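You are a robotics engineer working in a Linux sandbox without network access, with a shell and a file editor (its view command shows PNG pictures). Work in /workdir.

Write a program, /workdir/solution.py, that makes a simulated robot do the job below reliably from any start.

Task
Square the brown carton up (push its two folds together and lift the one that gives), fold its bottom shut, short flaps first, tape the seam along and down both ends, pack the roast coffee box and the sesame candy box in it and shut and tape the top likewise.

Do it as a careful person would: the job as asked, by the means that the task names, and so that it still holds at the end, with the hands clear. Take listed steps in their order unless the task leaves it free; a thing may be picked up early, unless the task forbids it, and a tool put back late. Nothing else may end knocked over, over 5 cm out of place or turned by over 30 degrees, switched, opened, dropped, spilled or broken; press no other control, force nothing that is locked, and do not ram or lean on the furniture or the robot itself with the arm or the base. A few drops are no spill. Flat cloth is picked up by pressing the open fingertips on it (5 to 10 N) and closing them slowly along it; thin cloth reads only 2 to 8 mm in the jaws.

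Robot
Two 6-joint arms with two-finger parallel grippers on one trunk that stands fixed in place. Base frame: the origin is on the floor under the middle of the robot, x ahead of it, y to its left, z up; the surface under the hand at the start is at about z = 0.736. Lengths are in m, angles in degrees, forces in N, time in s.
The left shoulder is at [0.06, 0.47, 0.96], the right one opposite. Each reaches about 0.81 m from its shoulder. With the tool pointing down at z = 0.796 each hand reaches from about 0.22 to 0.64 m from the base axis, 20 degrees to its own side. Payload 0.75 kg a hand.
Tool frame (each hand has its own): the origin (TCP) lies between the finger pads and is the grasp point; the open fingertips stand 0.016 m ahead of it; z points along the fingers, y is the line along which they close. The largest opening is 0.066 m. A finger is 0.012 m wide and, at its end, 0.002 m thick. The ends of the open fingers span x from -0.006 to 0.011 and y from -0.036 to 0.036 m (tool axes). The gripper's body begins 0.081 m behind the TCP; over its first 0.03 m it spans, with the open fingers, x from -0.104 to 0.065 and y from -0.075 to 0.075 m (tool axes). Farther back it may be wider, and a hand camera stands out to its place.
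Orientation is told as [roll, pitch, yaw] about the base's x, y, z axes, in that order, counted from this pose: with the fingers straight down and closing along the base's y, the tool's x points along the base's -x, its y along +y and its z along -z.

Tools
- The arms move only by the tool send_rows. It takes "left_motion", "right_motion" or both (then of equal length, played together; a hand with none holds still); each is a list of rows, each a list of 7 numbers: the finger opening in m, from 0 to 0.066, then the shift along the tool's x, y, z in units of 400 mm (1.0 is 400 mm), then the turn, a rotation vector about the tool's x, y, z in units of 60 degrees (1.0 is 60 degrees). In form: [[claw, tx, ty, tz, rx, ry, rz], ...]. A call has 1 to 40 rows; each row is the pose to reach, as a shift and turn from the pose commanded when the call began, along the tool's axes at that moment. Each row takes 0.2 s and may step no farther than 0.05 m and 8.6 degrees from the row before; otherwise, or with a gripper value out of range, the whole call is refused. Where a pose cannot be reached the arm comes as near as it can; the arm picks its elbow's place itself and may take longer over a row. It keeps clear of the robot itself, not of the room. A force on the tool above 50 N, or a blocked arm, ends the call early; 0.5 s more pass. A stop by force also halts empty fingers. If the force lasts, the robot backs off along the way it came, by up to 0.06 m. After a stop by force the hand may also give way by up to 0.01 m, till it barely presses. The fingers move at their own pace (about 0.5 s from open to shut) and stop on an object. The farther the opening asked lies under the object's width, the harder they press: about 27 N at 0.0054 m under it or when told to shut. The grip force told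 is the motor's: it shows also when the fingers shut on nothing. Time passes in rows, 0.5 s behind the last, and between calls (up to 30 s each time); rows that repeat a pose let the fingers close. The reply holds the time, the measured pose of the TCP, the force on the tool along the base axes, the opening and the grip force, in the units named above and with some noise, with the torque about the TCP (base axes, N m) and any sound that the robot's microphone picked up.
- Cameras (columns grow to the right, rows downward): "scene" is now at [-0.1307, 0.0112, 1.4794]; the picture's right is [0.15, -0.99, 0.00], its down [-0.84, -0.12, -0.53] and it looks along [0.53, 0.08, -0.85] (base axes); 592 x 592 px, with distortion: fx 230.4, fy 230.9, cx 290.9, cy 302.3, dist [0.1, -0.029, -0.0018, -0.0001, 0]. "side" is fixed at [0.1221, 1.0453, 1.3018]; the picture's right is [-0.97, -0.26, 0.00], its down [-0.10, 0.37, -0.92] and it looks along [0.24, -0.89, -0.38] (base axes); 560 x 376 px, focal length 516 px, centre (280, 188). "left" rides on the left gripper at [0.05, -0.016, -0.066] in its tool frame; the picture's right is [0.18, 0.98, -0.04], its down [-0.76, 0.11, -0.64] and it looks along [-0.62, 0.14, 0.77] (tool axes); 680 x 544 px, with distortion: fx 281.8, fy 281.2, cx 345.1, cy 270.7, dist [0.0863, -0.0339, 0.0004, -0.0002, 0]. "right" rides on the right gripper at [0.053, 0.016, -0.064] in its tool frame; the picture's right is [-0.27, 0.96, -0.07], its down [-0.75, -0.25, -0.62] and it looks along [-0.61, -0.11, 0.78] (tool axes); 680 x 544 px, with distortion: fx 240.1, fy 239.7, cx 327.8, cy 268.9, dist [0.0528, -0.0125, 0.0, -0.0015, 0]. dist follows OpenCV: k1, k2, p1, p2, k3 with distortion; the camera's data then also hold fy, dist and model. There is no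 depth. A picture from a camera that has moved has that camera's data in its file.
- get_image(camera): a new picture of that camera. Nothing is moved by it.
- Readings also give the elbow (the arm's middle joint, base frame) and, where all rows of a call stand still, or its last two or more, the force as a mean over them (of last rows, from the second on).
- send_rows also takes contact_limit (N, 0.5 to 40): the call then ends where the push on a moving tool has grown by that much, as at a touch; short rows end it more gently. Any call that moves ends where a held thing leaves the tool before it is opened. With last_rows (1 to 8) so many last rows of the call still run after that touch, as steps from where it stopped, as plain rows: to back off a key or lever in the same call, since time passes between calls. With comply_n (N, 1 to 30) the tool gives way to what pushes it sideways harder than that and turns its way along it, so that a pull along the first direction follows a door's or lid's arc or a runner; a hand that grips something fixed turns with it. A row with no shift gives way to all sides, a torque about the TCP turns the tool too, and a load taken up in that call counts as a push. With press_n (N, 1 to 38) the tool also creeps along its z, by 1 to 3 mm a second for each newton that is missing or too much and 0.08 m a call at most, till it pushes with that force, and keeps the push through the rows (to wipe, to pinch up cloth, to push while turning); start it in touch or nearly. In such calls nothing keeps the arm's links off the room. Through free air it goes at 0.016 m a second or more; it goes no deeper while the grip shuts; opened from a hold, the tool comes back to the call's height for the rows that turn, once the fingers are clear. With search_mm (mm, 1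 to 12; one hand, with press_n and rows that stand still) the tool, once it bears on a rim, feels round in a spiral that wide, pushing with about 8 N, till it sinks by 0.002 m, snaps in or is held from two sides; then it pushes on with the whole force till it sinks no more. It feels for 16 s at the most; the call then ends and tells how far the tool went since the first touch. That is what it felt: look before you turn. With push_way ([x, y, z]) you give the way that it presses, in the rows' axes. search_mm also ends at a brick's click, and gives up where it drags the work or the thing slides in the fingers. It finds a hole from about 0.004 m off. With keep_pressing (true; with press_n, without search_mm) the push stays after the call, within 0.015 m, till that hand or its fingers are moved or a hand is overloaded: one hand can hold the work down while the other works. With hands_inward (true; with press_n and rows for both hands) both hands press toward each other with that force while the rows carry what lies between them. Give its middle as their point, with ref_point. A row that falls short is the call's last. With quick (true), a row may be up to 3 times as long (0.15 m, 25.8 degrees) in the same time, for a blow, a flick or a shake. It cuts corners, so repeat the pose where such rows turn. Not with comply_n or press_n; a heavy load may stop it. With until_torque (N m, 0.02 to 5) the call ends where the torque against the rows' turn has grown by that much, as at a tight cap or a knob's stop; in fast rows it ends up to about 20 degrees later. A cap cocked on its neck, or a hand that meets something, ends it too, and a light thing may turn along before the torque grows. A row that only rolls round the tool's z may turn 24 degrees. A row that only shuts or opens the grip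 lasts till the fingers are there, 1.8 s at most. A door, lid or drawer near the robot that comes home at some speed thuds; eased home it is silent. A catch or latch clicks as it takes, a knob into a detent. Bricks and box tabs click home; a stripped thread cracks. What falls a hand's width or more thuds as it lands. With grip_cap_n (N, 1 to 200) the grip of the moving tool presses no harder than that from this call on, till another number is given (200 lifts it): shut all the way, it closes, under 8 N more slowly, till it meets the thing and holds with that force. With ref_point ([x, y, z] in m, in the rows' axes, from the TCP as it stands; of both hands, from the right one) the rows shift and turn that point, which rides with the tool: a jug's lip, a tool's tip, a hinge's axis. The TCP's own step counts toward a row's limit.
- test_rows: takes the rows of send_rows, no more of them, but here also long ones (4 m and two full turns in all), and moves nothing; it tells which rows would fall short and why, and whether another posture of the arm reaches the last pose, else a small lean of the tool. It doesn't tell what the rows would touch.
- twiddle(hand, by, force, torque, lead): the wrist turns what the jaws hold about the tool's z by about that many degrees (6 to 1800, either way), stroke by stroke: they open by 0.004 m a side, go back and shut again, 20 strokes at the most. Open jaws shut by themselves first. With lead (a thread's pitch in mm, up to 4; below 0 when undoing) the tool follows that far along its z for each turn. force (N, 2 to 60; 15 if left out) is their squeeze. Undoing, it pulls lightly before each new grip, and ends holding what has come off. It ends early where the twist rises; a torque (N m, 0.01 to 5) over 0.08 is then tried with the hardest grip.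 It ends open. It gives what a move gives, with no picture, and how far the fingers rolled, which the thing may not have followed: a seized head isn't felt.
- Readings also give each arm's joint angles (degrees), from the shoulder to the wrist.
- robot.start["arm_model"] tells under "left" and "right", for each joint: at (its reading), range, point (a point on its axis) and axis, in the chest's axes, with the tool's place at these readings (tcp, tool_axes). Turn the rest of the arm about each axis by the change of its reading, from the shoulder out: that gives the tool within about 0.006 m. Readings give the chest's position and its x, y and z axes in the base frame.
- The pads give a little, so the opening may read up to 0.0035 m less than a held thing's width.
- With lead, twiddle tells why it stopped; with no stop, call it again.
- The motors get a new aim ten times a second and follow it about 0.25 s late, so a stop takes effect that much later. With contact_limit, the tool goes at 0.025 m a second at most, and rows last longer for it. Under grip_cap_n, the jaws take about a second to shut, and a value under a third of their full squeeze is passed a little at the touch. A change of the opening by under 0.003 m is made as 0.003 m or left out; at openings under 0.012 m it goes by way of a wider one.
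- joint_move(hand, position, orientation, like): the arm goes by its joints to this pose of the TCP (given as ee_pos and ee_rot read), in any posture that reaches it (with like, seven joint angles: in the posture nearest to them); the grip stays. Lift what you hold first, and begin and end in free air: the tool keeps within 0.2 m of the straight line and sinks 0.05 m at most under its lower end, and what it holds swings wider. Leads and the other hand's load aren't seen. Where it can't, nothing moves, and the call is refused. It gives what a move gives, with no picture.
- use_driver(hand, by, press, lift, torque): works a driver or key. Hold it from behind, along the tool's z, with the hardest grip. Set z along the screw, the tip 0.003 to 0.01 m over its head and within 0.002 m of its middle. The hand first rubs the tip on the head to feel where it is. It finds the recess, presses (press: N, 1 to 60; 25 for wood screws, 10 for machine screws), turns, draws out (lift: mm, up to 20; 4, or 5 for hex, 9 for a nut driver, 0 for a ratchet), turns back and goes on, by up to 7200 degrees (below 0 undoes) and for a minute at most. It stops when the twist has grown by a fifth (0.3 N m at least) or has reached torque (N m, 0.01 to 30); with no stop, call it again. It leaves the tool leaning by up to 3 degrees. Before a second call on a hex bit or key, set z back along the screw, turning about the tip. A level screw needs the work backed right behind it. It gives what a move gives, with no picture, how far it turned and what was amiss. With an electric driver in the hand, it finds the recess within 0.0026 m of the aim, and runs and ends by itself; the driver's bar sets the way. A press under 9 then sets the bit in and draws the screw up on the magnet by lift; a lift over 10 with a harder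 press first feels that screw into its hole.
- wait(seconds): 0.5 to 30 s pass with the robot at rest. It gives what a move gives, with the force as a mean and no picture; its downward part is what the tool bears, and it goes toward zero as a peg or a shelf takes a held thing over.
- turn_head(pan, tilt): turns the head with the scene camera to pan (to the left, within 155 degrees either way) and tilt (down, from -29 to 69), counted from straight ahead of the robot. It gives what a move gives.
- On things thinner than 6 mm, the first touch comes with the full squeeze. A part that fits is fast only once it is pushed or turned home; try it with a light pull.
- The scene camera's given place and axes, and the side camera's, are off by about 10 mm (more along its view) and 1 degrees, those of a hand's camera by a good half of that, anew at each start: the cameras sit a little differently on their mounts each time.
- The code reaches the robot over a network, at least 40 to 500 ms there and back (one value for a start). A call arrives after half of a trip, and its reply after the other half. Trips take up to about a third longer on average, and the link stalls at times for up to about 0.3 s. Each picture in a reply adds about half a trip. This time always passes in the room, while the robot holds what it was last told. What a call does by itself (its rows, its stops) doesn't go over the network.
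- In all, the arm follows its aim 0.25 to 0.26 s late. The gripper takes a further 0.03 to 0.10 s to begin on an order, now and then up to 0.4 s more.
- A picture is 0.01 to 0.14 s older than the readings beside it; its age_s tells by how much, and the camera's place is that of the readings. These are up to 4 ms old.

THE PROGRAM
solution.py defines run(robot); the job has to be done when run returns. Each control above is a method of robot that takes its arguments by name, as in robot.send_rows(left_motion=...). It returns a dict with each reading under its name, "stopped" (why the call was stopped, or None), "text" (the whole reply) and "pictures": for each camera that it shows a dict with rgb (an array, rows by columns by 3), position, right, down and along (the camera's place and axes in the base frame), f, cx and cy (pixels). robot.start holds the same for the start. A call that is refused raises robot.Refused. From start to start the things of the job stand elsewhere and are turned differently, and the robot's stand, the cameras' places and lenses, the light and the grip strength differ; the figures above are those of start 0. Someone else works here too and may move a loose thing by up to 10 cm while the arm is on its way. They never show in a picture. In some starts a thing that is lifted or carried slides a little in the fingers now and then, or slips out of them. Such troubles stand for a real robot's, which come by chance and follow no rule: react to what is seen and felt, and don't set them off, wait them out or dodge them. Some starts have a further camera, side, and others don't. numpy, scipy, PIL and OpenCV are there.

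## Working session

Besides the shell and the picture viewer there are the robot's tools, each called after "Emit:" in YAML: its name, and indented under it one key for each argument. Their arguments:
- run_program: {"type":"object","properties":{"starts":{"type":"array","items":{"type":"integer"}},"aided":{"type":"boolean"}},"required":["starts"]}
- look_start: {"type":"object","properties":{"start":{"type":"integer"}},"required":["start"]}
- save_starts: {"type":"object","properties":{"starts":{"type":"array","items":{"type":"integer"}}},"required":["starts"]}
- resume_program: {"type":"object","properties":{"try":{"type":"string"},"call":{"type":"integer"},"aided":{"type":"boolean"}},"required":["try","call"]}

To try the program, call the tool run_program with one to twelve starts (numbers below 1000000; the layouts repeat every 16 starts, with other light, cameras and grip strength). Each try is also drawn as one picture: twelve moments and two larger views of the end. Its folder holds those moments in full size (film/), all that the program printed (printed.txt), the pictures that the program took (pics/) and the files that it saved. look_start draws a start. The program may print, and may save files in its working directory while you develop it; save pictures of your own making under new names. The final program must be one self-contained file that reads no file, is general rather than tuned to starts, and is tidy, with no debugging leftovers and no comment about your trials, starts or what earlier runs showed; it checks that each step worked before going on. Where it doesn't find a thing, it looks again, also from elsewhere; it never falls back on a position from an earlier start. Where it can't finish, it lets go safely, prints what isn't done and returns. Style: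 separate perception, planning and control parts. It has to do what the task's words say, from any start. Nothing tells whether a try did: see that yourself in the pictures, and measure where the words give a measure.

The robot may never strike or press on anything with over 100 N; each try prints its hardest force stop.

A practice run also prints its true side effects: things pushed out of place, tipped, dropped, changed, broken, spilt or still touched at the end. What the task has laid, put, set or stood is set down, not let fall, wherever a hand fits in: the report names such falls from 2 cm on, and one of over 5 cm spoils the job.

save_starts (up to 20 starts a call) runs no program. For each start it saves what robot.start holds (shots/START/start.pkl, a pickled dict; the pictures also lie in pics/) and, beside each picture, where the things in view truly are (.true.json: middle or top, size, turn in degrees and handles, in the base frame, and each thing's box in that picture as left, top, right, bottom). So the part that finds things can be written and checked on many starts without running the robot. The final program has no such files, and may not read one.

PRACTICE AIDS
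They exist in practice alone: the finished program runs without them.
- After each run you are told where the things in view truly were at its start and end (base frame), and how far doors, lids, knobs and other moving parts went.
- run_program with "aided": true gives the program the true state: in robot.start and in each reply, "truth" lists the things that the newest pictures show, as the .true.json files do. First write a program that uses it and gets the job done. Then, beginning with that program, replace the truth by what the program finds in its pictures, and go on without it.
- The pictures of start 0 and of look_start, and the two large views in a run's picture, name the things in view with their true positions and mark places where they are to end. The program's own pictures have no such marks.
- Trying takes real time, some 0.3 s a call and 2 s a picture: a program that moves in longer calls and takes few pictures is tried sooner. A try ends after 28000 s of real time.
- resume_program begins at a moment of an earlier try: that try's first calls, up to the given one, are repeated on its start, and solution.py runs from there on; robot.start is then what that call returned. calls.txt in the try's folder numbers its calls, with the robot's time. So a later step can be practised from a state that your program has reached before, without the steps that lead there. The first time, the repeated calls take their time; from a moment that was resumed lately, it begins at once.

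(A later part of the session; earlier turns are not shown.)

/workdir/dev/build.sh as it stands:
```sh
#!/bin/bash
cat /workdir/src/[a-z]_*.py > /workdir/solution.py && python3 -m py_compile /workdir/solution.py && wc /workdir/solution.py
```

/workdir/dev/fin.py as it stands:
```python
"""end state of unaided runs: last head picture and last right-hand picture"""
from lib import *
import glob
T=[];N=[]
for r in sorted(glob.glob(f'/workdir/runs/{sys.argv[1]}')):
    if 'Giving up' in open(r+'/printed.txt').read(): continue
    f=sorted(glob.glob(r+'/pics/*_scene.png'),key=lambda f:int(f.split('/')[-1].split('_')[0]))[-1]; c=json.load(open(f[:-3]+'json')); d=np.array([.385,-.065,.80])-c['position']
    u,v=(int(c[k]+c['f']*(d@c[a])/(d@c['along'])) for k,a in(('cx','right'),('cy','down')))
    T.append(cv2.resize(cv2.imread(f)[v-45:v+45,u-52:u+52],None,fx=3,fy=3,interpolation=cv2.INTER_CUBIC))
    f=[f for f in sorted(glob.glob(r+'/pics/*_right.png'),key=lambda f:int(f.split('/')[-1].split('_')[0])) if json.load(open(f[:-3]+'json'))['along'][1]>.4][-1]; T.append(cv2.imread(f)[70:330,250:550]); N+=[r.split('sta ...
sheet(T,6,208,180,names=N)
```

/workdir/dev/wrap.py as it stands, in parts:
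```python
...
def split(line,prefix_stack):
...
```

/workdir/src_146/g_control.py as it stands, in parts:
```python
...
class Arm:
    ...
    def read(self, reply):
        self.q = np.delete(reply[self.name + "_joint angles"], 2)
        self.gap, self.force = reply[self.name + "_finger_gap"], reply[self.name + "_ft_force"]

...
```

```bash
cd /workdir; dev/build.sh; cat > dev/lateral.py <<'EOF'
"""lateral place of the roller, by readings and truly, along each strip"""
import sys,re
for r in sys.argv[1:]:
    L=open(f'/workdir/runs/{r}/log.txt').read().split('\n'); h=''; print(r,end='')
    for i,l in enumerate(L):
        if 'see_held_gun' in l: print('\n',l.split()[0],re.sub(r'\s+',' ',l.split(']',1)[1])[:110],end='\n    ')
        if 'heard' in l: h=''.join(w[0].upper() for w in l.split()[2:])
        if 'roll:' in l and 'nose' in l and 'true[' in L[i+1]:
            n=re.search(r'nose\[(.*)\]',l)[1].split(); t=re.search(r'true\[(.*)\]',L[i+1])[1].split()
            print(f'{n[0]},{n[2]}:{n[1]}/{t[1]}{h}',end=' '); h=''
    print()
EOF
python3 dev/lateral.py 147_start293 147_start324
```

```text
  2889  15974 138772 /workdir/solution.py
147_start293
 354  in hand [-3 0 2] [ 1.2 -4.5 -0. ] err [ 6 7 -2] handle [ 7 7 -1] sup [0.69, 0.68] 0.4s
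    125,-43:-2/-11 117,-43:0/-8R 112,-15:0/-6R 109,-8:-7/-9 103,8:3/1 102,9:3/1 99,12:3/0 77,15:5/1R 74,15:1/-3R 56,15:-1/-3R 16,15:0/-1R -25,13:-1/-2RR -79,12:0/-2RRR 
 649  in hand [-2 0 2] [ 1.3 -4.6 0.1] err [ 6 7 -1] handle [ 7 7 -1] sup [0.73, 0.73] 0.4s
    125,-45:-2/-11S 114,-44:0/-8R 110,-15:1/-4R 108,-8:-3/-5 106,-6:-5/-7 104,5:1/-1 101,10:2/-1 97,14:2/3 76,17:8/7 74,16:3/0 73,17:3/1R 55,17:0/-2R 20,16:2/2R -23,17:1/-2RR -77,14:2/1RRR 
 752  in hand [-1 0 3] [ 0.9 -0.5 -0.1] err [ 6 7 -1] handle [6 6 0] sup [0.7, 0.7] 0.4s
    124,-46:-2/-11S 114,-44:1/-6R 111,-16:-1/-4R 107,-7:-5/-6R 105,-6:-7/-6 105,0:-3/-1 100,10:2/5R 99,13:1/4 78,19:8/13 74,19:2/10 75,18:2/11 56,17:1/11 19,17:2/12 
 810  in hand [-1 0 3] [ 1.1 -2.6 0.1] err [ 6 7 -1] handle [ 7 7 -1] sup [0.74, 0.74] 0.4s
    125,-46:-3/-11S 114,-44:-1/-9R 110,-16:0/-5R 108,-8:-4/-3R 105,-5:-5/-4 103,7:2/5R 101,9:3/5 96,14:4/10 80,18:7/11 73,18:2/7 75,18:2/4 57,18:1/4R 18,17:1/3R -25,16:1/5RRR -80,12:0/5RR 
147_start324
 445  in hand [0 0 0] [0.8 0.3 0.4] err [3 2 1] handle [3 2 2] sup [0.66, 0.66] 0.5s
    126,-43:-1/-3 122,-43:-1/-3R 120,-17:-3/-3R 120,-6:-5/-6 118,3:-2/1R 113,10:1/2 85,14:7/7 79,14:2/1 73,14:0/0R 54,14:0/0R 16,14:1/-1R -27,13:1/0RRR -79,13:0/-3RR 
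 747  in hand [-1 1 -1] [ 2. -1. 0.1] err [3 2 1] handle [2 2 1] sup [0.67, 0.67] 0.4s
    126,-44:-2/-7S 123,-43:-2/-6R 118,-15:-1/-1R 119,-8:-7/-5 118,-1:-4/-1 114,9:2/3R 113,9:1/3 105,16:4/13 80,15:3/5 76,15:2/3R 55,16:0/2R 18,15:1/3R -26,15:1/3RR -77,14:2/2RRR 
 847  in hand [-1 1 0] [ 1.9 -1. -0.2] err [2 2 1] handle [2 1 2] sup [0.68, 0.68] 0.5s
    126,-45:-2/-8S 122,-44:-2/-6R 120,-14:-2/-3R 119,-7:-5/-4 118,-1:-3/-2 114,9:2/2R 113,10:1/4 96,16:7/13 79,15:3/5 76,16:2/4R 55,16:0/4R 17,15:1/4R -24,15:1/2RR -77,15:2/3RRR 
 947  in hand [1 1 0] [ 2.1 -1.3 0.5] err [2 2 1] handle [2 1 2] sup [0.67, 0.67] 0.4s
    125,-45:-3/-9S 122,-43:0/-6R 119,-14:0/-3R 119,-7:-5/-6 118,-1:-3/0 114,8:1/2R 111,11:1/3 106,16:3/10 80,16:3/5 77,16:2/4R 56,15:0/3R 16,16:1/2RR -26,16:2/2RR -78,13:2/4RRR 
```

```bash
cd /workdir && ls runs | tail -20 && cmp solution.py runs/146_start303/solution.py && echo SAME && wc -l solution.py && python3 -m py_compile solution.py && echo compiles; awk 'length>120' solution.py | wc -l; grep -nE "open\(|pickle|truth|imwrite|imread|\.save\(|np\.load|start [0-9]|trial|debug|TODO" solution.py | head -20; grep -nE "^(import|from) " solution.py
```

```text
140_start292
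141_start292
142_start292
143_start292
144_start293
145_start293
146_start292
146_start295
146_start296
146_start297
146_start298
146_start299
146_start300
146_start301
146_start302
146_start303
146_start308
146_start324
147_start293
147_start324
SAME
2889 solution.py
compiles
0
1:import re
2:from contextlib import suppress
3:from copy import copy
4:from dataclasses import dataclass, replace
5:from itertools import chain, cycle, product, takewhile
7:import cv2
8:import numpy as np
9:from scipy.ndimage import gaussian_filter1d, map_coordinates
10:from scipy.optimize import least_squares
11:from scipy.spatial.transform import Rotation
```

```bash
cd /workdir && for d in runs/146_*; do echo "== $d"; cat $d/printed.txt | tail -12; done
```

```text
== runs/146_start292
The carton is packed, shut and taped.
== runs/146_start295
The carton is packed, shut and taped.
== runs/146_start296
The carton is packed, shut and taped.
== runs/146_start297
The carton is packed, shut and taped.
== runs/146_start298
The carton is packed, shut and taped.
== runs/146_start299
The carton is packed, shut and taped.
== runs/146_start300
Trying again, because the fingers came down on something
The carton is packed, shut and taped.
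== runs/146_start301
The carton is packed, shut and taped.
== runs/146_start302
Trying again, because the tape gun does not sit in the hand
The carton is packed, shut and taped.
== runs/146_start303
The carton is packed, shut and taped.
== runs/146_start308
Trying again, because the fingers came down on something
The carton is packed, shut and taped.
== runs/146_start324
Trying again, because the tape does not unwind
Trying again, because the tape does not unwind
The carton is packed, shut and taped.
```

```bash
cd /workdir && ls runs/146_start302 && for d in runs/146_*; do echo "$d $(cmp -s solution.py $d/solution.py && echo same-file) stops/slips: $(grep -ciE 'slip|left the|leaves|thud' $d/calls.txt)"; done; cd dev && python3 fin.py '146*' | tail -3
```

```text
calls.txt
film
film.png
pics
printed.txt
solution.py
runs/146_start292 same-file stops/slips: 0
runs/146_start295 same-file stops/slips: 0
runs/146_start296 same-file stops/slips: 0
runs/146_start297 same-file stops/slips: 0
runs/146_start298 same-file stops/slips: 0
runs/146_start299 same-file stops/slips: 0
runs/146_start300 same-file stops/slips: 0
runs/146_start301 same-file stops/slips: 0
runs/146_start302 same-file stops/slips: 0
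runs/146_start303 same-file stops/slips: 0
runs/146_start308 same-file stops/slips: 0
runs/146_start324 same-file stops/slips: 0
```

View /tmp/m.png

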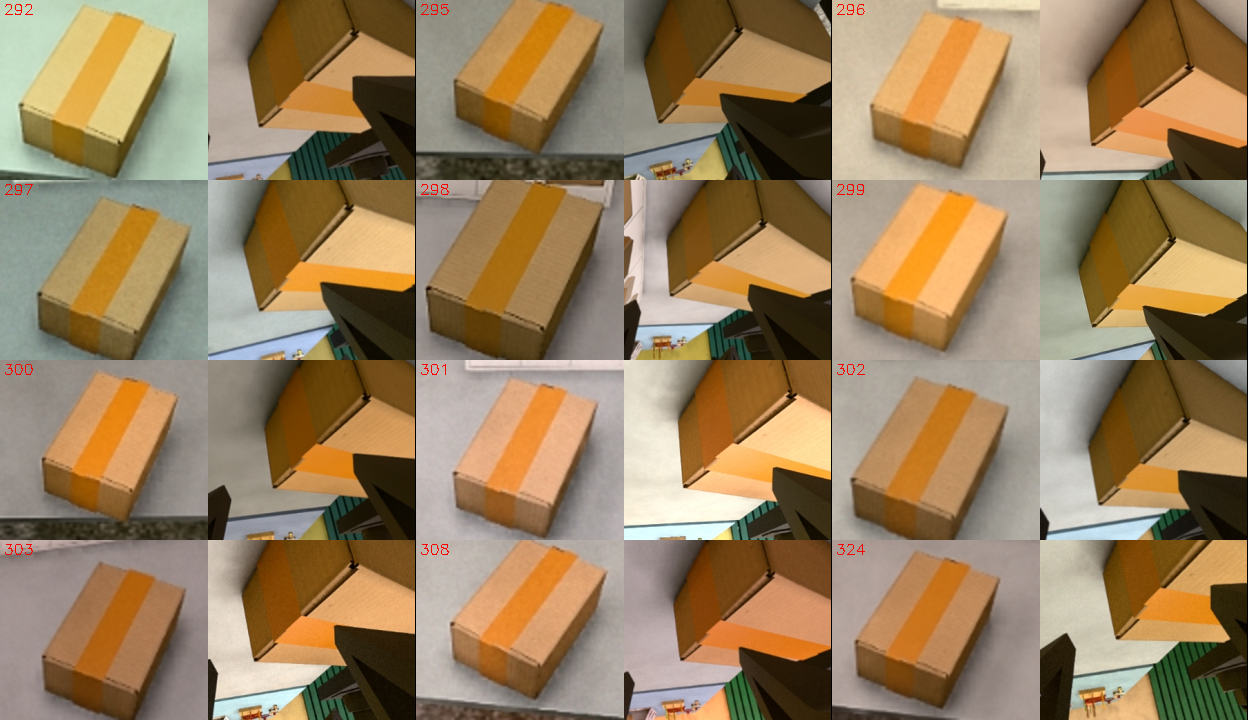

